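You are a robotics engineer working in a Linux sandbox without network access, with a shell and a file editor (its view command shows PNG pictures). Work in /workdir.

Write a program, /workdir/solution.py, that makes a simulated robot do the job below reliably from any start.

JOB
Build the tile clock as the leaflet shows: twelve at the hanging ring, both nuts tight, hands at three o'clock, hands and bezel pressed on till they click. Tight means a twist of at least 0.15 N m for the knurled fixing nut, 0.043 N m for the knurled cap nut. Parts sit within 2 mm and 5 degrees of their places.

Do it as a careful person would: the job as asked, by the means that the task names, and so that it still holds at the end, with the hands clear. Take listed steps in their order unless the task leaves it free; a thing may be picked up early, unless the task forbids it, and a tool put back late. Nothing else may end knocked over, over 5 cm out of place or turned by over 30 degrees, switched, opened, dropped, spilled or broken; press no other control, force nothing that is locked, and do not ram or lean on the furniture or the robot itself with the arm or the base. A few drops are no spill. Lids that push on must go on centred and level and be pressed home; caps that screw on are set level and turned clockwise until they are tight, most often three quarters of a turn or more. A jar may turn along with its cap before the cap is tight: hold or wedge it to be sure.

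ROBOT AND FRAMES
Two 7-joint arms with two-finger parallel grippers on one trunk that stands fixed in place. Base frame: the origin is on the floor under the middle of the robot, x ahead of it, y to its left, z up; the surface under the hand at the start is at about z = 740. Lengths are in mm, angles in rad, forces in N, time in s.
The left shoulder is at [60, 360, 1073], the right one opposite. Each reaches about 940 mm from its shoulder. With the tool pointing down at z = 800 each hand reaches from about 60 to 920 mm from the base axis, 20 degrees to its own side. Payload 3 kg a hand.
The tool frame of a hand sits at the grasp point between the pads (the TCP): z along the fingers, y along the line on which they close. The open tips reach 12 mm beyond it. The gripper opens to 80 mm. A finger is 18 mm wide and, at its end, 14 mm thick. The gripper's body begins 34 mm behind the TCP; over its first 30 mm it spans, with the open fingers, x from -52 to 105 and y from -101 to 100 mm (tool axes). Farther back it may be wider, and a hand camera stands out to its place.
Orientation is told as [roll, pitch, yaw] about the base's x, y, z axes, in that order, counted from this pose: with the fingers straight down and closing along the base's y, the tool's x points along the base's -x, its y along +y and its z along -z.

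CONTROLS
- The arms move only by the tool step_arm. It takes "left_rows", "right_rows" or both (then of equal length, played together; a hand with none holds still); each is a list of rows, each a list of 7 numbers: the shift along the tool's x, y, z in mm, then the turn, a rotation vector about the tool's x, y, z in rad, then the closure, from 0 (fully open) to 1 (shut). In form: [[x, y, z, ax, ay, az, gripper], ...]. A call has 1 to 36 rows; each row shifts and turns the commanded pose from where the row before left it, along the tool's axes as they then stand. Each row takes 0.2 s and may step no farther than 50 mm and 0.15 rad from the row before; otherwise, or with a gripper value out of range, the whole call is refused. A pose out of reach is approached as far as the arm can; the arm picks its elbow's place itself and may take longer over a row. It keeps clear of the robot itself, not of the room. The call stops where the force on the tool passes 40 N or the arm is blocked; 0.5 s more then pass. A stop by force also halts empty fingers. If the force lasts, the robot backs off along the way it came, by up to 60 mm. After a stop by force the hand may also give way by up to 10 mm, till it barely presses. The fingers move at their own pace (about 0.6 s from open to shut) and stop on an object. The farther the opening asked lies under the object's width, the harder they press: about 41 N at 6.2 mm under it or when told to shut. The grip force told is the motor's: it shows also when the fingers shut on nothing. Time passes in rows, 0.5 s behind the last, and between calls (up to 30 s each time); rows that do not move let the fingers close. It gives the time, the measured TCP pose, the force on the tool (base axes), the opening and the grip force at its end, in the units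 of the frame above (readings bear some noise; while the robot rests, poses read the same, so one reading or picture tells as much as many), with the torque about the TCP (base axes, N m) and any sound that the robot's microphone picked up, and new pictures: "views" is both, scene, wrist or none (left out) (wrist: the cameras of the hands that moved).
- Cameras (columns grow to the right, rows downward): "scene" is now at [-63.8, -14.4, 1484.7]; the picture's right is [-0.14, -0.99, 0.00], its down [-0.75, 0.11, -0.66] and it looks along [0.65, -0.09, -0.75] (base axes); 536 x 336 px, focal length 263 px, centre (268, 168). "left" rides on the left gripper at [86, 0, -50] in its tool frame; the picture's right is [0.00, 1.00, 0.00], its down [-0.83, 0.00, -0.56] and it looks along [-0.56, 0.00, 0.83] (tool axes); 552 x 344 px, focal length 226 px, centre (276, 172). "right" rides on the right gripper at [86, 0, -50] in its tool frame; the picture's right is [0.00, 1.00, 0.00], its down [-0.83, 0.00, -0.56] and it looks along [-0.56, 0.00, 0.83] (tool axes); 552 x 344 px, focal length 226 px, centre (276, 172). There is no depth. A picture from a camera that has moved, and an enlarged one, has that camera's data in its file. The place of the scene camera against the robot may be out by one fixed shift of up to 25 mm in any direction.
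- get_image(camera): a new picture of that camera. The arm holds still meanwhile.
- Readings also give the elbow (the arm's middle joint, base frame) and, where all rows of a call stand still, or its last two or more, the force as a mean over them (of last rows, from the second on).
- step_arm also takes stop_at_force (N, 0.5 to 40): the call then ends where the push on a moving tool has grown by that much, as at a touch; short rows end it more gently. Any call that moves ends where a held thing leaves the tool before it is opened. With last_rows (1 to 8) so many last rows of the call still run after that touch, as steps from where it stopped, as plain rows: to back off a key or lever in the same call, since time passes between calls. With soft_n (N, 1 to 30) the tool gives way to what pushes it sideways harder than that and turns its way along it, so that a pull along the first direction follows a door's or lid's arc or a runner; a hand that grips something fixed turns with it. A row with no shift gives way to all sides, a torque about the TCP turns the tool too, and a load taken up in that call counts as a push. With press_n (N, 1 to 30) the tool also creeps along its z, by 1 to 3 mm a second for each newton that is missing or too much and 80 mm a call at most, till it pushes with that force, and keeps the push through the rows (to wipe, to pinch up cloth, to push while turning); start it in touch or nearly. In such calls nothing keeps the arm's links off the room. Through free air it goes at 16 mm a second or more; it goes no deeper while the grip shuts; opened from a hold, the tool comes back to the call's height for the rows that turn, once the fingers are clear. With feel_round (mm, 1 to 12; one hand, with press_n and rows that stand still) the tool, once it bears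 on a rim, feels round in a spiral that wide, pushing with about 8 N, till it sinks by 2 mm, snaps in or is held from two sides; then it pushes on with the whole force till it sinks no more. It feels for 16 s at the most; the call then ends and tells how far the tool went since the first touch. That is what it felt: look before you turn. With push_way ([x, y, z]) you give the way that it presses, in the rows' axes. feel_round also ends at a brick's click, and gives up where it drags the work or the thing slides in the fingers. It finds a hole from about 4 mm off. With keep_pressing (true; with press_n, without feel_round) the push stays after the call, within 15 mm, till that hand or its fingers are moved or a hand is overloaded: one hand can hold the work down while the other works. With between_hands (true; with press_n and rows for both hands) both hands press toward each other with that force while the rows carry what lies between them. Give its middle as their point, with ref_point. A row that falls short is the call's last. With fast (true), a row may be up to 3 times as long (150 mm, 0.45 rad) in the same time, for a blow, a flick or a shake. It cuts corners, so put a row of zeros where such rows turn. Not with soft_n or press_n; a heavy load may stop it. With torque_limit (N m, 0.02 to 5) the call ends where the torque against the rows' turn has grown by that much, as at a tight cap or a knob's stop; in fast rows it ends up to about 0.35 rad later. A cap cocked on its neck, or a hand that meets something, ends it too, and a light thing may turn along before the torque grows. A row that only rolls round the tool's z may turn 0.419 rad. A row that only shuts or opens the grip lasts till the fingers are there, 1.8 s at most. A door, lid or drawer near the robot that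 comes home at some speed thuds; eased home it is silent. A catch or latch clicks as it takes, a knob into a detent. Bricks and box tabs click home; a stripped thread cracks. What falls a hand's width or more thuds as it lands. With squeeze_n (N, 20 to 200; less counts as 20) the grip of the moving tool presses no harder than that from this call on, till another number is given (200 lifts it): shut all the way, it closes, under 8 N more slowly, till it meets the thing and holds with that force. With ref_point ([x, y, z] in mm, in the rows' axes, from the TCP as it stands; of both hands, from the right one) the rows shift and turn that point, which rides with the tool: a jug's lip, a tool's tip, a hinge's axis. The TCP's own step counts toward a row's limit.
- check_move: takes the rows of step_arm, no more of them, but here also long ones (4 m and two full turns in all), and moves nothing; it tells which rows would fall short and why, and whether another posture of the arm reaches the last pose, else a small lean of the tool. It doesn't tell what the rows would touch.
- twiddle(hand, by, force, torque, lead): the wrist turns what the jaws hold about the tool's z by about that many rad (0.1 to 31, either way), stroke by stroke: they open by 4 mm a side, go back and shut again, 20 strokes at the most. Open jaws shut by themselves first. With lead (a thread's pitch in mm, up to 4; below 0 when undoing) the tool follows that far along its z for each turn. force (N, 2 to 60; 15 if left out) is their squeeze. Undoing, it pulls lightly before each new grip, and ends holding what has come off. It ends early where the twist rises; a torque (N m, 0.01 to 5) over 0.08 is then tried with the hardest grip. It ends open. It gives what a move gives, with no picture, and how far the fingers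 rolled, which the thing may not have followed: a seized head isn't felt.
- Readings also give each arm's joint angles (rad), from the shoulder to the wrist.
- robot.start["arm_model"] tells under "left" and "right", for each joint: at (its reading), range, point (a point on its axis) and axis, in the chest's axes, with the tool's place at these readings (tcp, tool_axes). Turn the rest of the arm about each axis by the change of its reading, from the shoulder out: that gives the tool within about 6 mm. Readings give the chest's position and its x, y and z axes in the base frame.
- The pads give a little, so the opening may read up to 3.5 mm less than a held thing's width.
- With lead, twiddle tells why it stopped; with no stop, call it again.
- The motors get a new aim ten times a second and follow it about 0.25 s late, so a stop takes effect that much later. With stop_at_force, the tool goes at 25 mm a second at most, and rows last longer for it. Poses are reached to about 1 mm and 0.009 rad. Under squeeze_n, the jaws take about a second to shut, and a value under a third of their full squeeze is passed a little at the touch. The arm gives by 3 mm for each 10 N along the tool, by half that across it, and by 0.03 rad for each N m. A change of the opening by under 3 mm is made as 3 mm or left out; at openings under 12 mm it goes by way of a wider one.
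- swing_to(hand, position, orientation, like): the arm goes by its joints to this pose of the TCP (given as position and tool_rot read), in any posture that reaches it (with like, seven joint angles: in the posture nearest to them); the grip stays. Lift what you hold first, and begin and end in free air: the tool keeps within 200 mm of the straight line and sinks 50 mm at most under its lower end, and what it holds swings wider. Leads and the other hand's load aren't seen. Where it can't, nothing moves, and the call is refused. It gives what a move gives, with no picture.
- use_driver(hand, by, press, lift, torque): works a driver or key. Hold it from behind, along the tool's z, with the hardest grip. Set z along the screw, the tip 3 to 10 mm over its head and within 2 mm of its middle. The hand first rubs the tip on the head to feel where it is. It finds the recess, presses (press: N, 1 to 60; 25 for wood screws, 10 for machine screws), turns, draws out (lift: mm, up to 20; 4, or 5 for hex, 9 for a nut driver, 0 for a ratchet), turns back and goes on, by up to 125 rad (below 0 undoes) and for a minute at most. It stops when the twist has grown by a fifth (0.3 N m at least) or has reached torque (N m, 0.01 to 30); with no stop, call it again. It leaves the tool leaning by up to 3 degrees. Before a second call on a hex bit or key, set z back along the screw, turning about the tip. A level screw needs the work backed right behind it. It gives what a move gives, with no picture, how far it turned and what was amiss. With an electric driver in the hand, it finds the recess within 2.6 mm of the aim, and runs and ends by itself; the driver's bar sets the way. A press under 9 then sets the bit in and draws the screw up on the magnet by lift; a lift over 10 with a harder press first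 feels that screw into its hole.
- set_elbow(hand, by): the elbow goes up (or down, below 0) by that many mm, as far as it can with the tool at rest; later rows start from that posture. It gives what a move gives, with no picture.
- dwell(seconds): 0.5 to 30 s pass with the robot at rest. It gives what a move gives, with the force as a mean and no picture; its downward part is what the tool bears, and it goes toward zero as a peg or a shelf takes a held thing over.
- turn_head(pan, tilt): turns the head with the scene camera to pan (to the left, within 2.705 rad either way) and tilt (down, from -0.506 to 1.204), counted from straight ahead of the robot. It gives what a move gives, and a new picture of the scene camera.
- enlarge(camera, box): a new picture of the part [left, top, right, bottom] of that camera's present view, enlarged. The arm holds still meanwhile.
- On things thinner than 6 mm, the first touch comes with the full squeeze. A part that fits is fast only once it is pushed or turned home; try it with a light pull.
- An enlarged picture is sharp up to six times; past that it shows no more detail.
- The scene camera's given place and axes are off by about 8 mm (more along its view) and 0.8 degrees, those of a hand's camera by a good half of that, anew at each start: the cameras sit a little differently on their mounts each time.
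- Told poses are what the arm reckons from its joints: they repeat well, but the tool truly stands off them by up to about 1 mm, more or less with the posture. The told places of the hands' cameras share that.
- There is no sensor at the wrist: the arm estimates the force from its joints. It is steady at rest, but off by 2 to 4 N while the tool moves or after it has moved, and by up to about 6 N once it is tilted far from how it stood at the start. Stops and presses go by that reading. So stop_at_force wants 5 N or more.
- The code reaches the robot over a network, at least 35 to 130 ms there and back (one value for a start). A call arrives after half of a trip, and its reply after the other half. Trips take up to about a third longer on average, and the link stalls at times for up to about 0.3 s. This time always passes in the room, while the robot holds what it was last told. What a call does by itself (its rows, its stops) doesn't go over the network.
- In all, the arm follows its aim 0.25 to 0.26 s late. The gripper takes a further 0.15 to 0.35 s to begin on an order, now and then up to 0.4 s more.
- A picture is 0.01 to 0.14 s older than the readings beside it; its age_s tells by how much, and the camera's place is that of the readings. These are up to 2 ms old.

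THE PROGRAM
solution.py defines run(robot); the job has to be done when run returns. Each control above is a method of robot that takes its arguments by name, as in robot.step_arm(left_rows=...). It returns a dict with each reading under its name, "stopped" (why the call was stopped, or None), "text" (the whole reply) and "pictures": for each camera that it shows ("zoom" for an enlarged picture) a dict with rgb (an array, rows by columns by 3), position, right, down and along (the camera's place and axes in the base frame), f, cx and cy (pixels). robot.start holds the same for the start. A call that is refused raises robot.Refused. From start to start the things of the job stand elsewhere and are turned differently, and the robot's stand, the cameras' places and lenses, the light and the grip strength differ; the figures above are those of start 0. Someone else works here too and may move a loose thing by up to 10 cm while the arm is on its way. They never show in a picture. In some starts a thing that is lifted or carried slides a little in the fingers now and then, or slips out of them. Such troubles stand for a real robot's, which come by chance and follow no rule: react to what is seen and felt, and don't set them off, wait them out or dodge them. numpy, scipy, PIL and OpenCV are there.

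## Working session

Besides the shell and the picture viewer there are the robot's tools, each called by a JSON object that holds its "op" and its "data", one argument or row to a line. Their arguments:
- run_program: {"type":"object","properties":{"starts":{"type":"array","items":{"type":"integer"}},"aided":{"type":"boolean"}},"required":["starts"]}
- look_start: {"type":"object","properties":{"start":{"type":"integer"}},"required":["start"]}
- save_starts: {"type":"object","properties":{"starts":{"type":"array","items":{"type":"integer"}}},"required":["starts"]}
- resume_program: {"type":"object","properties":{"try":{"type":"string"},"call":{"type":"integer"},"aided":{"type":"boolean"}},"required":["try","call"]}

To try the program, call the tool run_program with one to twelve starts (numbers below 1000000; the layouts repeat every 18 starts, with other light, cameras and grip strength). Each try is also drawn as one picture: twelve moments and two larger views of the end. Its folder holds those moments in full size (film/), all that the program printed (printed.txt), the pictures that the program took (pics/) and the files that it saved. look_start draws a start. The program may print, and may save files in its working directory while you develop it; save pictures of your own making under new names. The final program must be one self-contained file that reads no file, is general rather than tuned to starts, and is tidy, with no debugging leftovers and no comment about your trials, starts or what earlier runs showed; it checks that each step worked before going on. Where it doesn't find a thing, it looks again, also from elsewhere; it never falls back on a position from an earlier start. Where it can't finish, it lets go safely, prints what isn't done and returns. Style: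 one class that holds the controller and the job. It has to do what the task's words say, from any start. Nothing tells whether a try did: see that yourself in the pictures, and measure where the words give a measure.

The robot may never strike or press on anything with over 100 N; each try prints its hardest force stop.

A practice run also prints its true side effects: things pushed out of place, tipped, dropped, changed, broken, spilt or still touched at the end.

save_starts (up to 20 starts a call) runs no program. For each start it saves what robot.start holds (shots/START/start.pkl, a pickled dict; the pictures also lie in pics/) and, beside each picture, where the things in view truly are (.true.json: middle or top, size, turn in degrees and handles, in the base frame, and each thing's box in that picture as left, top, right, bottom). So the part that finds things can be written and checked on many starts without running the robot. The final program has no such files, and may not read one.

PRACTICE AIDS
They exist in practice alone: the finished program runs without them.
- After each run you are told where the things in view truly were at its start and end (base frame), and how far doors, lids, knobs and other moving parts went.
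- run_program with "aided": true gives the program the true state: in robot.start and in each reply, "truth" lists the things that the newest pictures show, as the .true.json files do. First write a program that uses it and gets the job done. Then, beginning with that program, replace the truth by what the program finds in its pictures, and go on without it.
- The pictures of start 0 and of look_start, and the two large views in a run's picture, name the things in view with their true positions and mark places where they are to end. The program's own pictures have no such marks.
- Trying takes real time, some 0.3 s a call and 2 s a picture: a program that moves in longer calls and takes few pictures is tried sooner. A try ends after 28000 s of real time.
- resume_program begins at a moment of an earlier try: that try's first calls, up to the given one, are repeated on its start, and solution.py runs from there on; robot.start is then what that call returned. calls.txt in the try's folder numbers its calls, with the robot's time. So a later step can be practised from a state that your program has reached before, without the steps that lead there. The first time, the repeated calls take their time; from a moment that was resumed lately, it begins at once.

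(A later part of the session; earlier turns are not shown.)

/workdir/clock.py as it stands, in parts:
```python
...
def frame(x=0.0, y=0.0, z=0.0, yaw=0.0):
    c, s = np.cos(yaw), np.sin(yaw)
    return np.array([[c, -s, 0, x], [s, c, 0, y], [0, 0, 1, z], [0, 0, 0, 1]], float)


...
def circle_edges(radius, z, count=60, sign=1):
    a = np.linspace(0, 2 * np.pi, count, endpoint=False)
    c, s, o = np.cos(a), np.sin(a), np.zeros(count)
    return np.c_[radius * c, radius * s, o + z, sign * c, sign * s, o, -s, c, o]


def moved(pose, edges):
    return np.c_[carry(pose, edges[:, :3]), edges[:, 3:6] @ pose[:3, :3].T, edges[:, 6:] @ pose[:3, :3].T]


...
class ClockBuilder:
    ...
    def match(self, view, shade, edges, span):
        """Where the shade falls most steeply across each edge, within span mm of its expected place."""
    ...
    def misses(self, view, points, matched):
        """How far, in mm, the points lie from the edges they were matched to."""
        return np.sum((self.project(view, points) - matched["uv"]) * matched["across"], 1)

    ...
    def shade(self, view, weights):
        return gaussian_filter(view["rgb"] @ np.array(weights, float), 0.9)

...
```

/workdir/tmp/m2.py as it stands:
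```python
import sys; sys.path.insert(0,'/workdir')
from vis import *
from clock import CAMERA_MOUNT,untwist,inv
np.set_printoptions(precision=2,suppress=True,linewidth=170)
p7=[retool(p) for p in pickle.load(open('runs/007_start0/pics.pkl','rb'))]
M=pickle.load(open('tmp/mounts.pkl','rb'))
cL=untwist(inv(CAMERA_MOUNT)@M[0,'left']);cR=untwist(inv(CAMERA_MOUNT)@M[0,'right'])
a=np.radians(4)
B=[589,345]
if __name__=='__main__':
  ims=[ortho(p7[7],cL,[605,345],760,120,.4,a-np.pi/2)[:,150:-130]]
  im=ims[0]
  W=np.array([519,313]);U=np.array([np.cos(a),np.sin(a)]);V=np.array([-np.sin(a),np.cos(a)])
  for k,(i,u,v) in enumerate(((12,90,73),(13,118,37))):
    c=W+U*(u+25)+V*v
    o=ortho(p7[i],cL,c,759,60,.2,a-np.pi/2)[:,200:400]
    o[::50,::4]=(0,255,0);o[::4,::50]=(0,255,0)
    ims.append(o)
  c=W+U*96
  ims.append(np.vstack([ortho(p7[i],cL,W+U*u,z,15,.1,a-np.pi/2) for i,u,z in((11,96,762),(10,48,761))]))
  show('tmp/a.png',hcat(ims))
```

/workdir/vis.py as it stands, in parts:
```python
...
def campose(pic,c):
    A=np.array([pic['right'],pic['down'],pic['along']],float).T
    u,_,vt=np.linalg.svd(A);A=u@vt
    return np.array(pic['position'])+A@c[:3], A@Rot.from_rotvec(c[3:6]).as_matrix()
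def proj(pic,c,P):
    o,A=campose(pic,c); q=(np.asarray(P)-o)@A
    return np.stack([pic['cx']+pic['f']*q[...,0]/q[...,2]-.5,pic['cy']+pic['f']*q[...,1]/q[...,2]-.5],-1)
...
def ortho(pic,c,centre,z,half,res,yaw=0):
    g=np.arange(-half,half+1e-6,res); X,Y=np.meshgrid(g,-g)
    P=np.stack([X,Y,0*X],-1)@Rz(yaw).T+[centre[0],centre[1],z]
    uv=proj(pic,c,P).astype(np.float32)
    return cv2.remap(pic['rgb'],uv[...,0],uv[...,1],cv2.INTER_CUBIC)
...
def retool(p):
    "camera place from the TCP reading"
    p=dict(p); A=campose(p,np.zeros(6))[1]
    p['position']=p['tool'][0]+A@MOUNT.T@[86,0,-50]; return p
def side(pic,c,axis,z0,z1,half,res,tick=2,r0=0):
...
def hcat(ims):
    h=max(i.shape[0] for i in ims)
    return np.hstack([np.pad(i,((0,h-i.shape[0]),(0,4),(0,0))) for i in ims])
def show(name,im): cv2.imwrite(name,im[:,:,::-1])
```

View /workdir/tmp/a.png

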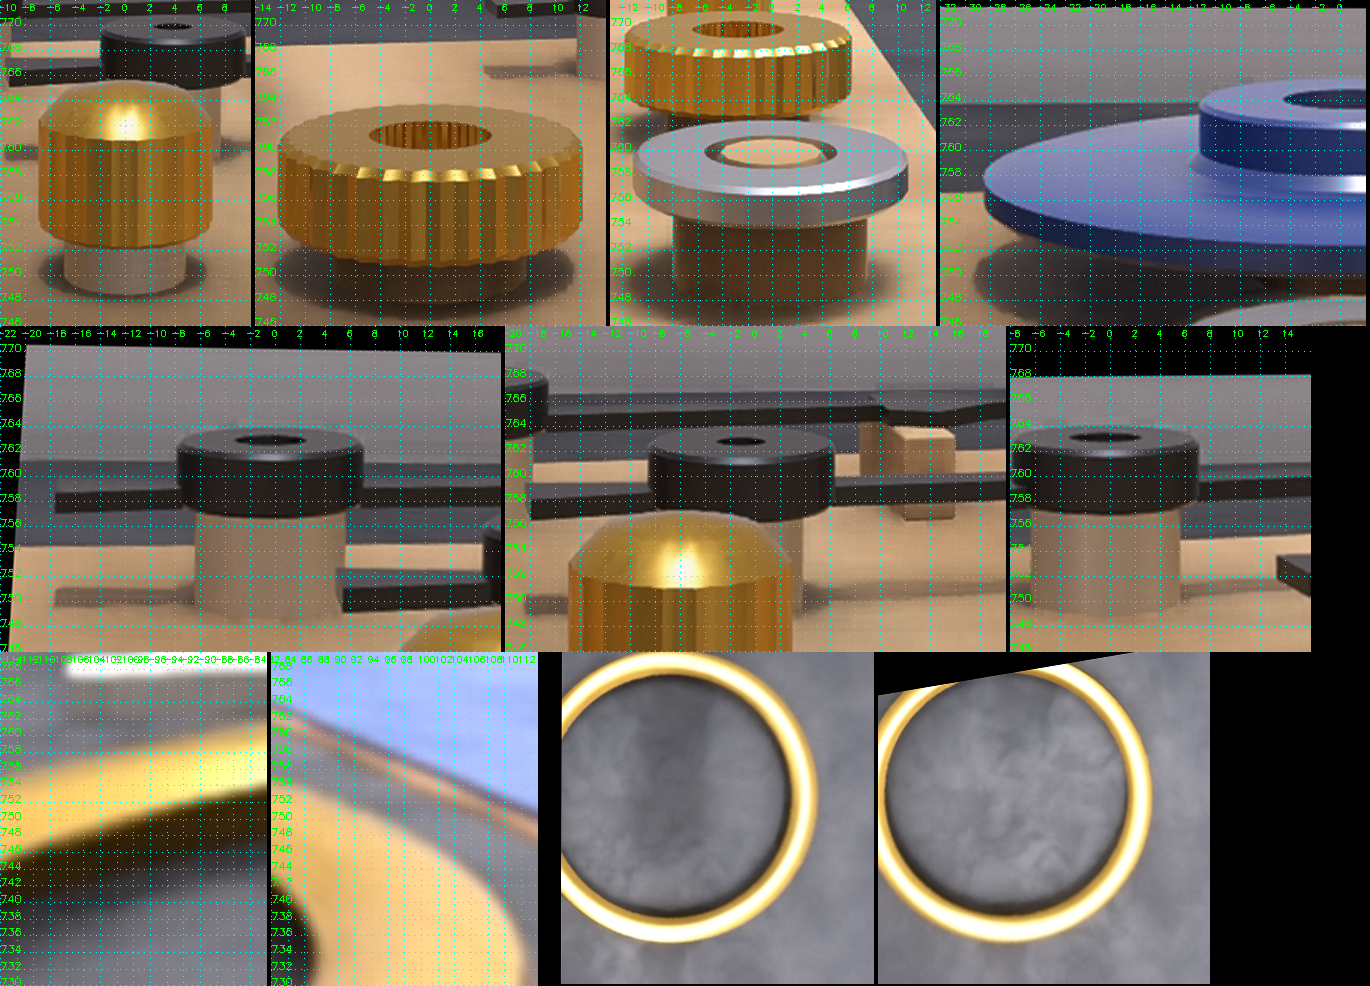

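```bash
cd /workdir
cat > tmp/m4.py <<'E'
import sys; sys.path.insert(0,'/workdir');sys.path.insert(0,'/workdir/tmp')
from m2 import *
from clock import circle_edges,ClockBuilder,frame,moved,carry
b=ClockBuilder.__new__(ClockBuilder)
def view(p,c):
    o,A=campose(p,c);e=np.eye(4);e[:3,:3]=A;e[:3,3]=o;return {**p,'eye':e}
vs=[view(p7[i],cR) for i in (31,32)]
x=np.array([526,-526,104.5,85,752,752.])
for span in (4,2,1):
    obs=[]
    for v in vs:
        sh=b.shade(v,(1,0,-.5))
        for k,sg in((0,1),(1,-1)):
            E=moved(frame(x[0],x[1]),circle_edges(x[2+k],x[4+k],90,sg))
            far=((E[:,:3]-v['eye'][:3,3])[:,:2]*E[:,3:5]).sum(1)>0
            m=b.match(v,sh,E[far],span);obs.append((v,k,sg,m,far))
    x=least_squares(lambda x:np.concatenate([b.misses(v,moved(frame(x[0],x[1]),circle_edges(x[2+k],x[4+k],90,sg))[far][m['found'],:3],m) for v,k,sg,m,far in obs]+[(x[4:]-752)*.05]),x,loss='soft_l1',f_scale=.2).x
print(x)
def radial(p,c,cen,sign,r0,r1,z0,z1,res=.08):
    o,_=campose(p,c);d=np.array(cen)-o[:2];d/=np.linalg.norm(d)
    # print the sight lines through brightness steps on the line of sight through the axis
    zs=np.arange(z0,z1,.05);P=np.c_[np.tile(np.array(cen)+sign*d*r0,(len(zs),1)),zs]
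    uv=proj(p,c,P);v=map_coordinates(gaussian_filter(p['rgb'][...,0].astype(float),1),[uv[:,1],uv[:,0]],order=1,cval=np.nan)
    g=np.nan_to_num(v[6:]-v[:-6]);pk=[i for i in range(8,len(g)-8) if abs(g[i])>4 and abs(g[i])==abs(g[i-8:i+8]).max()]
    dist=np.linalg.norm(np.array(cen)+sign*d*r0-o[:2])
    print('r',r0,'side',sign,'slope dz/dr',round(-sign*(o[2]-750)/dist,3),[(round(zs[i+3],1),int(g[i])) for i in pk])
radial(p7[35],cR,x[:2],-1,104.5,0,730,770);radial(p7[33],cR,x[:2],-1,104.5,0,730,770)
radial(p7[34],cR,x[:2],1,85,0,730,770)
C=[558.43,-74.89]
radial(p7[30],cR,C,-1,100,0,725,775)
p4=[retool(p) for p in pickle.load(open('runs/004_start0/pics.pkl','rb'))]
radial(p4[8],cR,C,-1,100,0,600,850)
radial(p7[29],cR,C,1,90.6,0,750,775)
radial(p7[30],cR,C,-1,39.2,0,750,775)
r=[side(p7[33],cR,x[:2],730,766,16,.1,r0=-98),side(p7[33],cR,x[:2],730,766,16,.1,r0=98),side(p7[29],cR,C,736,772,16,.1,r0=-98),ortho(p4[2],cR,[558.43+115*np.cos(.122),-74.89-115*np.sin(.122)],757,20,.11,-.122)]
show('tmp/a.png',hcat(r))
E
rm tmp/a.png; python3 tmp/m4.py
```

```text
[ 527.67 -526.17  101.93   82.33  751.91  752.  ]
r 104.5 side -1 slope dz/dr 0.653 [(np.float64(755.7), 10), (np.float64(758.1), 6), (np.float64(758.7), 5), (np.float64(759.4), 4), (np.float64(761.0), 5), (np.float64(761.8), 64), (np.float64(766.3), -59)]
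r 104.5 side -1 slope dz/dr 0.653 [(np.float64(737.4), 5), (np.float64(747.4), -7), (np.float64(756.1), 4), (np.float64(761.7), 32), (np.float64(766.1), -24)]
r 85 side 1 slope dz/dr -0.183 [(np.float64(740.8), -6), (np.float64(742.1), -22), (np.float64(744.4), 26), (np.float64(751.8), 12), (np.float64(752.8), 56), (np.float64(759.4), -32), (np.float64(762.3), -8), (np.float64(764.8), 4), (np.float64(768.9), -5)]
r 100 side -1 slope dz/dr 1.338 [(np.float64(765.2), 41), (np.float64(773.2), -47)]
r 100 side -1 slope dz/dr 53.577 []
r 90.6 side 1 slope dz/dr -0.32 [(np.float64(752.0), -18), (np.float64(754.5), 17), (np.float64(755.3), 15), (np.float64(757.7), -15), (np.float64(758.5), -8), (np.float64(764.8), 13), (np.float64(765.6), 9)]
r 39.2 side -1 slope dz/dr 0.664 [(np.float64(759.9), -5), (np.float64(763.3), 47), (np.float64(764.6), -10)]
numpy/_core/fromnumeric.py:3860: RuntimeWarning: Mean of empty slice.
  return _methods._mean(a, axis=axis, dtype=dtype,
numpy/_core/_methods.py:144: RuntimeWarning: invalid value encountered in scalar divide
  ret = ret.dtype.type(ret / rcount)
```

View /workdir/tmp/a.png

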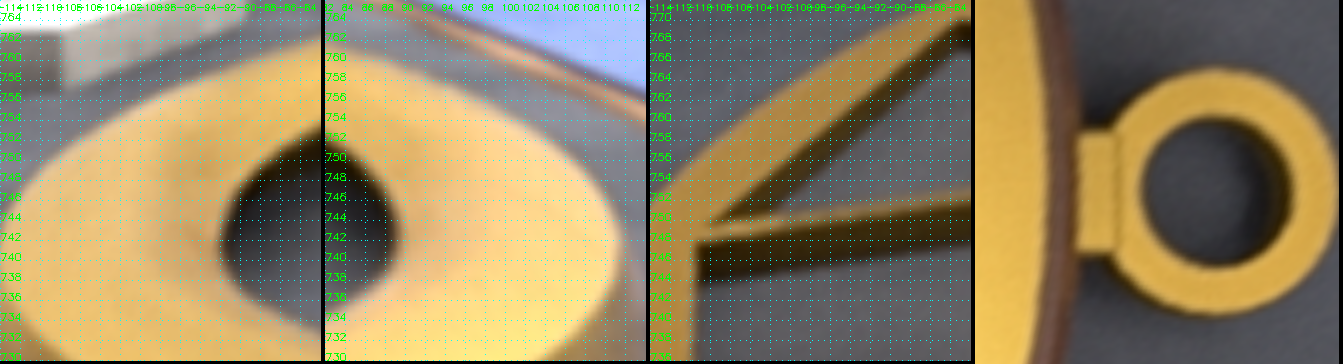

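```bash
cd /workdir && cat clock.py && cat solution.py && ls runs tmp
```

```text
"""Builds the tile clock with two arms, guided by the hand cameras. Lengths in mm, angles in rad."""
import cv2
import numpy as np
from scipy.ndimage import gaussian_filter, map_coordinates
from scipy.optimize import least_squares, linear_sum_assignment
from scipy.spatial.transform import Rotation

HANDS = ("left", "right")
SIDE = {"left": 1.0, "right": -1.0}
FINGERS_DOWN = np.diag([-1.0, 1.0, -1.0, 1.0])
CAMERA_MOUNT = np.array([[0, -0.8268, -0.5625, 86], [1, 0, 0, 0], [0, -0.5625, 0.8268, -50], [0, 0, 0, 1]])
HOUR = np.pi / 6
DIAL_HEIGHT = 24.0


def frame(x=0.0, y=0.0, z=0.0, yaw=0.0):
    c, s = np.cos(yaw), np.sin(yaw)
    return np.array([[c, -s, 0, x], [s, c, 0, y], [0, 0, 1, z], [0, 0, 0, 1]], float)


def twist(six):
    """The frame for a shift and a rotation vector."""
    pose = frame(*six[:3])
    pose[:3, :3] = Rotation.from_rotvec(six[3:]).as_matrix()
    return pose


def untwist(pose):
    return np.r_[pose[:3, 3], Rotation.from_matrix(pose[:3, :3]).as_rotvec()]


inv = np.linalg.inv


def carry(pose, points):
    return np.asarray(points, float) @ pose[:3, :3].T + pose[:3, 3]


def wrap(angle):
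    return (angle + np.pi) % (2 * np.pi) - np.pi


def heading(pose):
    return np.arctan2(-pose[0, 1], pose[1, 1])


def upright(x, y, z, yaw=0.0, lean=0.0):
    """A tool pose; a positive lean points the fingers away from the camera's side."""
    return frame(x, y, z, yaw) @ FINGERS_DOWN @ twist([0, 0, 0, 0, -lean, 0])


def wedge(inner, outer, gap):
    """Corners of one hour's sector between two distances from the spindle, a gap short of its borders."""
    near, far = np.array([inner, outer]) * np.tan(HOUR / 2) - gap / np.cos(HOUR / 2)
    return np.array([[inner, -near], [outer, -far], [outer, far], [inner, near]])


def polygon_edges(corners, z, spacing):
    """Rows of point, outward normal and tangent along an anticlockwise polygon."""
    rows = []
    for a, b in zip(corners, np.roll(corners, -1, 0)):
        length = np.linalg.norm(b - a)
        dx, dy = (b - a) / length
        for t in np.linspace(2 / length, 1 - 2 / length, max(2, int(length / spacing))):
            rows.append([*(a + t * (b - a)), z, dy, -dx, 0, dx, dy, 0])
    return np.array(rows)


def circle_edges(radius, z, count=60, sign=1):
    a = np.linspace(0, 2 * np.pi, count, endpoint=False)
    c, s, o = np.cos(a), np.sin(a), np.zeros(count)
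    return np.c_[radius * c, radius * s, o + z, sign * c, sign * s, o, -s, c, o]


def moved(pose, edges):
    return np.c_[carry(pose, edges[:, :3]), edges[:, 3:6] @ pose[:3, :3].T, edges[:, 6:] @ pose[:3, :3].T]


TILE = wedge(40, 90, 1.6) - [65, 0]
POCKET = wedge(39.2, 90.6, 1.0)
POCKET_EDGES = polygon_edges(POCKET, 0, 5) * [1, 1, 1, -1, -1, 1, 1, 1, 1]
POCKET_EDGES[POCKET_EDGES[:, 0] < 39.3, 2] = -0.3
DIAL_EDGES = np.vstack([moved(frame(yaw=h * HOUR), POCKET_EDGES) for h in range(12)])


class ClockBuilder:
    def __init__(self, robot):
        self.robot = robot
        self.now = robot.start
        self.closure = {hand: 0.0 for hand in HANDS}
        self.mount = {hand: CAMERA_MOUNT for hand in HANDS}
        self.lens = {hand: robot.start["pictures"][hand] for hand in HANDS}
        self.table = 740.0

    # ---------------------------------------------------------------- moving

    def act(self, control, **args):
        reply = getattr(self.robot, control)(**args)
        if "left_position" in reply:
            self.now = reply
        return reply

    def tool(self, hand):
        pose = frame(*self.now[hand + "_position"])
        pose[:3, :3] = Rotation.from_euler("xyz", self.now[hand + "_tool_rot"]).as_matrix()
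        return pose @ FINGERS_DOWN

    def shoulder(self, hand):
        return np.array([60.0, 360.0 * SIDE[hand], 1073.0])

    def wrist_turn(self, hand, pose):
        """How far the last joint stands from the middle of its range."""
        dx, dy = pose[:2, 3] - self.shoulder(hand)[:2]
        return wrap(heading(pose) - np.arctan2(dy, dx) + SIDE[hand] * np.pi / 4)

    def between(self, hand, start, goal, step=45.0):
        """Poses from start to goal that turn the way round which the wrist allows."""
        ends = []
        for pose in (start, goal):
            dx, dy = pose[:2, 3] - self.shoulder(hand)[:2]
            yaw = self.wrist_turn(hand, pose) + np.arctan2(dy, dx) - SIDE[hand] * np.pi / 4
            ends.append(np.r_[pose[:3, 3], yaw, untwist(inv(upright(0, 0, 0, yaw)) @ pose)[3:]])
        change = ends[1] - ends[0]
        count = int(max(np.linalg.norm(change[:3]) / step, np.linalg.norm(change[3:]) / 0.13)) + 1
        return [upright(*p[:4]) @ twist(np.r_[0, 0, 0, p[4:]]) for p in np.linspace(*ends, count + 1)[1:]]

    def rows(self, hand, poses):
        before = [self.tool(hand)] + poses[:-1]
        return [untwist(inv(a) @ b).tolist() + [self.closure[hand]] for a, b in zip(before, poses)]

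    def move(self, hand, *goals, step=45.0, **options):
        """Goes through the goals in straight lines; tells why it was stopped, if it was."""
        poses = [self.tool(hand)]
        for goal in goals:
            poses += self.between(hand, poses[-1], goal, step)
        for first in range(1, len(poses), 36):
            rows = self.rows(hand, poses[first:first + 36])
            stopped = self.act("step_arm", **{hand + "_rows": rows}, **options)["stopped"]
            if stopped:
                return stopped
        return None

    def jaws(self, hand, opening, **options):
        self.closure[hand] = float(np.clip(1 - opening / 80, 0, 1))
        self.act("step_arm", **{hand + "_rows": [[0.0] * 6 + [self.closure[hand]]] * 2}, **options)
        return self.now[hand + "_gripper_width"]

    # ---------------------------------------------------------------- seeing

    def look(self, hand, points=None, margin=0.0):
        """A picture from a hand's camera, enlarged round the points where some are given."""
        if points is None:
            picture = self.act("get_image", camera=hand)["pictures"][hand]
        else:
            lens = self.lens[hand]
            size = np.array(lens["rgb"].shape[1::-1], float)
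            points = np.reshape(points, (-1, 3))
            points = np.vstack([points + [x, y, 0] for x in (-margin, margin) for y in (-margin, margin)])
            uv = self.project({**lens, "eye": self.tool(hand) @ self.mount[hand]}, points)
            uv = np.clip(uv, 0, size)
            half = size / 2 * np.clip(np.max(np.ptp(uv, axis=0) / size), 1 / 6, 0.99)
            middle = np.clip((uv.min(0) + uv.max(0)) / 2, half, size - half)
            box = np.r_[middle - half, middle + half].tolist()
            picture = self.act("enlarge", camera=hand, box=box)["pictures"]["zoom"]
        tool = self.tool(hand)
        axes = np.array([picture["right"], picture["down"], picture["along"]], float).T
        tool[:3, :3] = Rotation.from_matrix(axes @ CAMERA_MOUNT[:3, :3].T).as_matrix()
        return {**picture, "hand": hand, "tool": tool, "eye": tool @ self.mount[hand],
                "opening": self.now[hand + "_gripper_width"]}

    @staticmethod
    def project(view, points):
        seen = carry(inv(view["eye"]), points)
        depth = np.maximum(seen[..., 2:], 1.0)
        return seen[..., :2] / depth * view["f"] + [view["cx"] - 0.5, view["cy"] - 0.5]

    def plan_view(self, view, pose, half, grain):
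        """The picture as it lies on the plane of a pose: x along the columns, y along the rows."""
        x, y = np.meshgrid(*[np.arange(-h, h + grain / 2, grain) for h in half])
        uv = self.project(view, carry(pose, np.dstack([x, y, 0 * x]))).astype(np.float32)
        return cv2.remap(view["rgb"], uv[..., 0], uv[..., 1], cv2.INTER_LINEAR)

    def match(self, view, shade, edges, span):
        """Where the shade falls most steeply across each edge, within span mm of its expected place."""
        uv = self.project(view, edges[:, :3])
        along = self.project(view, edges[:, :3] + 0.1 * edges[:, 6:]) - uv
        across = along[:, ::-1] * [1, -1] / np.linalg.norm(along, axis=1, keepdims=True)
        outward = self.project(view, edges[:, :3] + 0.1 * edges[:, 3:6]) - uv
        across *= np.sign(np.sum(outward * across, 1, keepdims=True))
        scale = view["f"] / np.maximum(carry(inv(view["eye"]), edges[:, :3])[:, 2], 1.0)
        reach = max(2.5, span * np.median(scale))
        steps = np.arange(-reach - 1, reach + 1.25, 0.5)
        at = uv[:, None] + steps[:, None] * across[:, None]
        profile = map_coordinates(shade, [at[..., 1], at[..., 0]], order=1, cval=np.nan)
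        fall = profile[:, :-2] - profile[:, 2:]
        shown = ~np.isnan(fall).any(1)
        fall = np.nan_to_num(fall)
        peak = np.clip(fall.argmax(1), 1, fall.shape[1] - 2)
        before, top, after = (fall[np.arange(len(fall)), peak + k] for k in (-1, 0, 1))
        offset = steps[peak + 1] + 0.25 * (before - after) / np.minimum(before - 2 * top + after, -1e-6)
        found = shown & (top > 3) & (top >= before) & (top >= after)
        return {"uv": (uv + offset[:, None] * across)[found], "across": (across / scale[:, None])[found],
                "found": found, "shown": int(shown.sum())}

    def misses(self, view, points, matched):
        """How far, in mm, the points lie from the edges they were matched to."""
        return np.sum((self.project(view, points) - matched["uv"]) * matched["across"], 1)

    @staticmethod
    def softened(misses, scale):
        ratio = misses / scale
        return np.sign(ratio) * np.sqrt(np.log1p(ratio * ratio))

    def shade(self, view, weights):
        return gaussian_filter(view["rgb"] @ np.array(weights, float), 0.9)

    def fit(self, view, weights, outline, pose, slack, spans):
        """Fits a part's outline to a picture.

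        outline(pose) gives the edges in sight, in the part's frame; slack is the play allowed on each of the
        part's six axes. Gives the pose, the share of the edges that agree with it, and their matches.
        """
        shade = self.shade(view, weights)
        change = np.zeros(6)
        for span in spans:
            now = pose @ twist(change * slack)
            edges = outline(now)
            if len(edges) < 8:
                return pose, 0.0, None
            matched = self.match(view, shade, moved(now, edges), span)
            matched["points"] = points = edges[matched["found"], :3]
            if len(points) < 8:
                return pose, 0.0, None
            change = least_squares(lambda x: np.r_[self.softened(self.misses(
                view, carry(pose @ twist(x * slack), points), matched), 0.05 + span / 8), x], change, max_nfev=15).x
        pose = pose @ twist(change * slack)
        misses = self.misses(view, carry(pose, points), matched)
        pixel = np.linalg.norm(matched["across"], axis=1)
        return pose, np.sum(np.abs(misses) < 0.25 + 0.7 * pixel) / matched["shown"], matched
import sys,os; sys.path.insert(0,'/workdir')
from clock import *
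import pickle
def run(robot):
    sys.stdout=open('log.txt','w',buffering=1)
    b=ClockBuilder(robot)
    V=[]
    def keep(tag,v): v['tag']=tag; v.pop('truth',None); V.append(v)
    T={t['name']:t for t in robot.start['truth']}
    c=T['round walnut clock case']; yaw=np.radians(c['yaw']+90)
    C=frame(*c['centre'][:2],764,yaw)@frame(-16)
    for h in HANDS:
        y=230 if h=='left' else -280
        for x in (660,400):
            print(b.move(h,upright(x,y,1080))); keep('survey',b.look(h))
        for n,t in T.items():
            if 'tile' in n and (t['centre'][1]>-60)==(h=='left'): keep(n,b.look(h,t['centre'],40))
    park={'left':upright(380,330,950),'right':upright(380,-420,950)}
    for h in HANDS: b.move(h,park[h])
    for h in HANDS:
        d=C[:2,3]-b.shoulder(h)[:2]; az=np.arctan2(d[1],d[0])
        s=SIDE[h]
        for yaw,lean,z,back,off in ((0,0,150,130,0),(-1.9*s,0,130,120,0),(1.2*s,0,130,120,0),(0,.55,110,190,0),(0,-.3,120,60,0),(0,0,70,110,0)):
            a=az+yaw
            eye=C[:3,3]+[-back*np.cos(a),-back*np.sin(a),z+50]
            P=upright(0,0,0,a,lean); P[:3,3]=eye-P[:3,:3]@[86,0,-50]
            print(h,P[:3,3].round(),b.move(h,P),b.now[h+'_joint angles'])
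            keep('calib',b.look(h,C[:3,3],100))
        b.move(h,park[h])
    pickle.dump((V,T),open('views.pkl','wb'))
runs:
002_start1
003_start0
004_start0
005_start0
006_start0
007_start0
008_start0
008_start3
008_start6

tmp:
a.png
b.png
c.png
cal1.py
cal2.py
cal3.py
calR.npy
calR.pkl
lay.py
m1.py
m2.py
m3.py
m4.py
mont.py
mont0.png
mont1.png
mounts.pkl
t1.py
t2.py
tile.py
```

```bash
cd /workdir && cat vis.py && cat tmp/t2.py && cat tmp/tile.py
```

```text
import numpy as np, cv2, pickle
from scipy.spatial.transform import Rotation as Rot
from scipy.optimize import least_squares
from scipy.ndimage import map_coordinates, gaussian_filter
def Rz(a): return np.array([[np.cos(a),-np.sin(a),0],[np.sin(a),np.cos(a),0],[0,0,1]])
def campose(pic,c):
    A=np.array([pic['right'],pic['down'],pic['along']],float).T
    u,_,vt=np.linalg.svd(A);A=u@vt
    return np.array(pic['position'])+A@c[:3], A@Rot.from_rotvec(c[3:6]).as_matrix()
def proj(pic,c,P):
    o,A=campose(pic,c); q=(np.asarray(P)-o)@A
    return np.stack([pic['cx']+pic['f']*q[...,0]/q[...,2]-.5,pic['cy']+pic['f']*q[...,1]/q[...,2]-.5],-1)
def ray(pic,c,uv):
    o,A=campose(pic,c); uv=np.asarray(uv,float)
    d=np.stack([(uv[...,0]+.5-pic['cx'])/pic['f'],(uv[...,1]+.5-pic['cy'])/pic['f'],np.ones(uv.shape[:-1])],-1)@A.T
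    return o,d
def back(pic,c,uv,z):
    o,d=ray(pic,c,uv); return o+d*((z-o[2])/d[...,2])[...,None]
def ortho(pic,c,centre,z,half,res,yaw=0):
    g=np.arange(-half,half+1e-6,res); X,Y=np.meshgrid(g,-g)
    P=np.stack([X,Y,0*X],-1)@Rz(yaw).T+[centre[0],centre[1],z]
    uv=proj(pic,c,P).astype(np.float32)
    return cv2.remap(pic['rgb'],uv[...,0],uv[...,1],cv2.INTER_CUBIC)
def search(img,uv,n,rng,thr=4,signed=True):
    "strongest bright->dark edge along n"
    s=np.arange(-rng-1,rng+1.01,.5)
    pts=uv[:,None]+s[None,:,None]*n[:,None]
    v=map_coordinates(img,[pts[...,1],pts[...,0]],order=1,cval=np.nan)
    g=v[:,:-2]-v[:,2:]
    if not signed:g=abs(g)
    ok=~np.isnan(g).any(1); g=np.nan_to_num(g)
    i=np.clip(g.argmax(1),1,g.shape[1]-2); r=np.arange(len(g))
    a,b,c=g[r,i-1],g[r,i],g[r,i+1]
    off=s[1:-1][i]+.25*(a-c)/np.minimum(a-2*b+c,-1e-6)
    ok&=(b>thr)&(b>=a)&(b>=c)
    return uv+off[:,None]*n,ok
def poly(V,per,trim=.12):
    "samples and outward normals of ccw polygon"
    V=np.asarray(V,float);P=[];N=[]
    for a,b in zip(V,np.roll(V,-1,0)):
        t=np.linspace(trim,1-trim,per)[:,None]; d=(b-a)/np.linalg.norm(b-a)
        P.append(a+t*(b-a));N.append(np.tile([d[1],-d[0]],(per,1)))
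    return np.vstack(P),np.vstack(N)
def trap(ain,aout,s,half=np.radians(15)):
    w=lambda r:r*np.tan(half)-s/np.cos(half)
    return [[ain,-w(ain)],[aout,-w(aout)],[aout,w(aout)],[ain,w(ain)]]
def normals(pic,c,P,T,N):
    uv=proj(pic,c,P);t=proj(pic,c,P+.1*T)-uv;n=np.stack([t[:,1],-t[:,0]],1);n/=np.linalg.norm(n,axis=1)[:,None]
    n*=np.sign(((proj(pic,c,P+.1*N)-uv)*n).sum(1))[:,None]
    return uv,n
def draw(pic,c,P,sc=2,col=(0,255,0),im=None):
    if im is None: im=cv2.resize(pic['rgb'],None,fx=sc,fy=sc,interpolation=cv2.INTER_CUBIC)
    for u,v in (proj(pic,c,P)+.5)*sc-.5:
        if 0<=u<im.shape[1]-1 and 0<=v<im.shape[0]-1: im[int(round(v)),int(round(u))]=col
    return im
MOUNT=np.array([[0,1,0],[-.8268,0,-.5625],[-.5625,0,.8268]]).T
def retool(p):
    "camera place from the TCP reading"
    p=dict(p); A=campose(p,np.zeros(6))[1]
    p['position']=p['tool'][0]+A@MOUNT.T@[86,0,-50]; return p
def side(pic,c,axis,z0,z1,half,res,tick=2,r0=0):
    o,_=campose(pic,c); d=np.array(axis[:2])-o[:2]; d/=np.linalg.norm(d); t=np.array([d[1],-d[0]])
    X,Z=np.meshgrid(np.arange(r0-half,r0+half+1e-6,res),np.arange(z1,z0-1e-6,-res))
    P=np.stack([axis[0]+X*t[0],axis[1]+X*t[1],Z],-1)
    uv=proj(pic,c,P).astype(np.float32)
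    im=cv2.remap(pic['rgb'],uv[...,0],uv[...,1],cv2.INTER_CUBIC)
    for z in np.arange(np.ceil(z0/tick)*tick,z1,tick):
        y=min(int(round((z1-z)/res)),len(im)-1); im[y,::6]=(0,255,255); cv2.putText(im,str(int(z)),(0,y),0,.35,(0,255,0),1)
    for x in np.arange(np.ceil((r0-half)/tick)*tick,r0+half,tick):
        u=int(round((x-r0+half)/res)); im[::6,u]=(0,255,255); cv2.putText(im,str(int(x)),(u-4,10),0,.3,(0,255,0),1)
    return im
def hcat(ims):
    h=max(i.shape[0] for i in ims)
    return np.hstack([np.pad(i,((0,h-i.shape[0]),(0,4),(0,0))) for i in ims])
def show(name,im): cv2.imwrite(name,im[:,:,::-1])
import sys; sys.path.insert(0,'/workdir')
from clock import *
import pickle,time
np.set_printoptions(precision=2,suppress=True,linewidth=170)
b=ClockBuilder.__new__(ClockBuilder)
out={}
for s in (0,3,6):
  V,T=pickle.load(open(f'runs/008_start{s}/views.pkl','rb'))
  c=T['round walnut clock case']; C=frame(*c['centre'][:2],764,np.radians(c['yaw']+90))@frame(-16)
  for mode in ('tcp','cam'):
   for h in HANDS:
    vs=[dict(v) for v in V if v['tag']=='calib' and v['hand']==h]
    if mode=='cam':
        for v in vs:
            v['tool']=v['tool'].copy(); v['tool'][:3,3]=v['position']-v['tool'][:3,:3]@[86,0,-50]; v['eye']=v['tool']@CAMERA_MOUNT
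    t=time.time()
    F=[b.fit(v,(.6,.4,0),lambda p:DIAL_EDGES,C,np.array([5,5,5,.02,.02,.03]),(8,4,2,1)) for v in vs]
    def res(x,use,split=False):
        r=[b.misses({**v,'eye':v['tool']@CAMERA_MOUNT@twist(x[:6])},carry(C@twist(x[6:12]),f[2]['points']),f[2])-x[12]*np.linalg.norm(f[2]['across'],axis=1) for k,(v,f) in enumerate(zip(vs,F)) if k in use]
        if split: return r
        return np.r_[b.softened(np.concatenate(r),.3)*.3,x[:3]/5,x[3:6]/.01,x[9:11]/.003,x[8]/5]
    for use in (range(6),(0,1,2,3),(0,1,2,5)):
        x=least_squares(res,np.zeros(13),args=(use,),x_scale='jac').x
        M=CAMERA_MOUNT@twist(x[:6])
        print(s,mode,h,len(use),M[:3,3],CAMERA_MOUNT[:3,:3]@x[3:6]*1000,(C@twist(x[6:12]))[:3,3],x[9:11]*1000,round(x[12],2),np.array([np.median(abs(r)) for r in res(x,range(6),True)]))
        if len(use)==6 and mode=='tcp': out[s,h]=M; 
    if mode=='tcp': print('     share',np.array([f[1] for f in F]),round(time.time()-t,1))
pickle.dump(out,open('tmp/mounts.pkl','wb'))
import sys,cv2,numpy as np
# tile.py out ncols scale files...
out,n,sc=sys.argv[1],int(sys.argv[2]),float(sys.argv[3])
ims=[cv2.imread(f) for f in sys.argv[4:]]
h=max(i.shape[0] for i in ims);w=max(i.shape[1] for i in ims)
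o=[]
for f,i in zip(sys.argv[4:],ims):
    b=np.zeros((h,w,3),np.uint8);b[:i.shape[0],:i.shape[1]]=i
    b=cv2.resize(b,None,fx=sc,fy=sc,interpolation=cv2.INTER_CUBIC if sc>1 else cv2.INTER_AREA)
    cv2.putText(b,f.split('/')[-1][:-4],(3,12),0,0.4,(0,255,0),1)
    o.append(b)
while len(o)%n:o.append(o[0]*0)
cv2.imwrite(out,np.vstack([np.hstack(o[i:i+n]) for i in range(0,len(o),n)]))
```

View /workdir/start0/pics/000_scene.png

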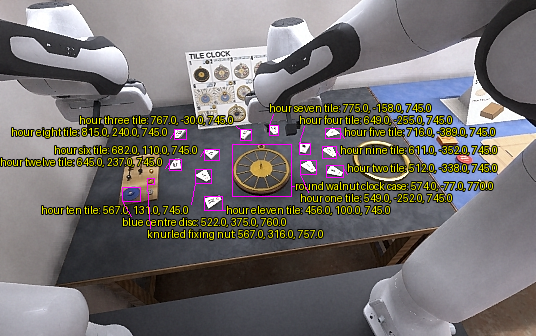

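```bash
cd /workdir && cat tmp/lay.py; rm -f tmp/a.png; python -c "
import pickle,numpy as np,cv2
from vis import *
V,T=pickle.load(open('runs/008_start0/views.pkl','rb'))
S=[v['rgb'] for v in V if v['tag']=='survey']
show('tmp/a.png',np.vstack([hcat(S[:2]),hcat(S[2:])]))
print(T['hour one tile'])
print([ (k,v) for k,v in T.items() if 'tile' not in k])
print(V[0].keys())
"
```

```text
import sys; sys.path.insert(0,'/workdir')
from vis import *
import json
ims=[]
for s in range(18):
    d=pickle.load(open(f'shots/{s}/start.pkl','rb'))
    p=d['pictures']['scene']
    im=ortho(p,np.zeros(6),[700,0],740,720,4,-np.pi/2)[70:290]
    for sh in(360,-360): cv2.circle(im,(int(180-sh/4),int(180+640/4-70)),int(790/4),(0,255,0),1)
    for y in(500,600): im[::4,int(180-y/4)]=(255,0,0)
    for x in(800,900,1000): im[int(110-(x-700)/4),::4]=(255,0,0)
    cv2.putText(im,str(s),(5,15),0,.5,(255,0,0),2)
    ims.append(im)
ims+=[ims[0]*0]*2
show('tmp/a.png',np.vstack([np.hstack(ims[i:i+4]) for i in range(0,20,4)]))
{'name': 'hour one tile', 'centre': [549.0, -252.0, 745.0], 'size': [45.0, 50.0, 10.0], 'yaw': -66.0, 'tilt': 0, 'foot_top_z': [740.0, 750.0]}
[('round walnut clock case', {'name': 'round walnut clock case', 'centre': [574.0, -77.0, 770.0], 'size': [212.0, 244.0, 61.0], 'yaw': -97.0, 'tilt': 0, 'foot_top_z': [740.0, 801.0]}), ('blue centre disc', {'name': 'blue centre disc', 'centre': [522.0, 375.0, 760.0], 'size': [58.0, 58.0, 8.0], 'yaw': -86.0, 'tilt': 0, 'foot_top_z': [756.0, 764.0]}), ('thick steel washer', {'name': 'thick steel washer', 'centre': [519.0, 313.0, 758.0], 'size': [22.0, 22.0, 3.0], 'yaw': -86.0, 'tilt': 0, 'foot_top_z': [757.0, 760.0]}), ('knurled fixing nut', {'name': 'knurled fixing nut', 'centre': [567.0, 316.0, 757.0], 'size': [24.0, 24.0, 7.0], 'yaw': -86.0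, 'tilt': 0, 'foot_top_z': [754.0, 761.0]})]
dict_keys(['position', 'right', 'down', 'along', 'f', 'cx', 'cy', 'age_s', 'rgb', 'hand', 'tool', 'eye', 'opening', 'tag'])
```

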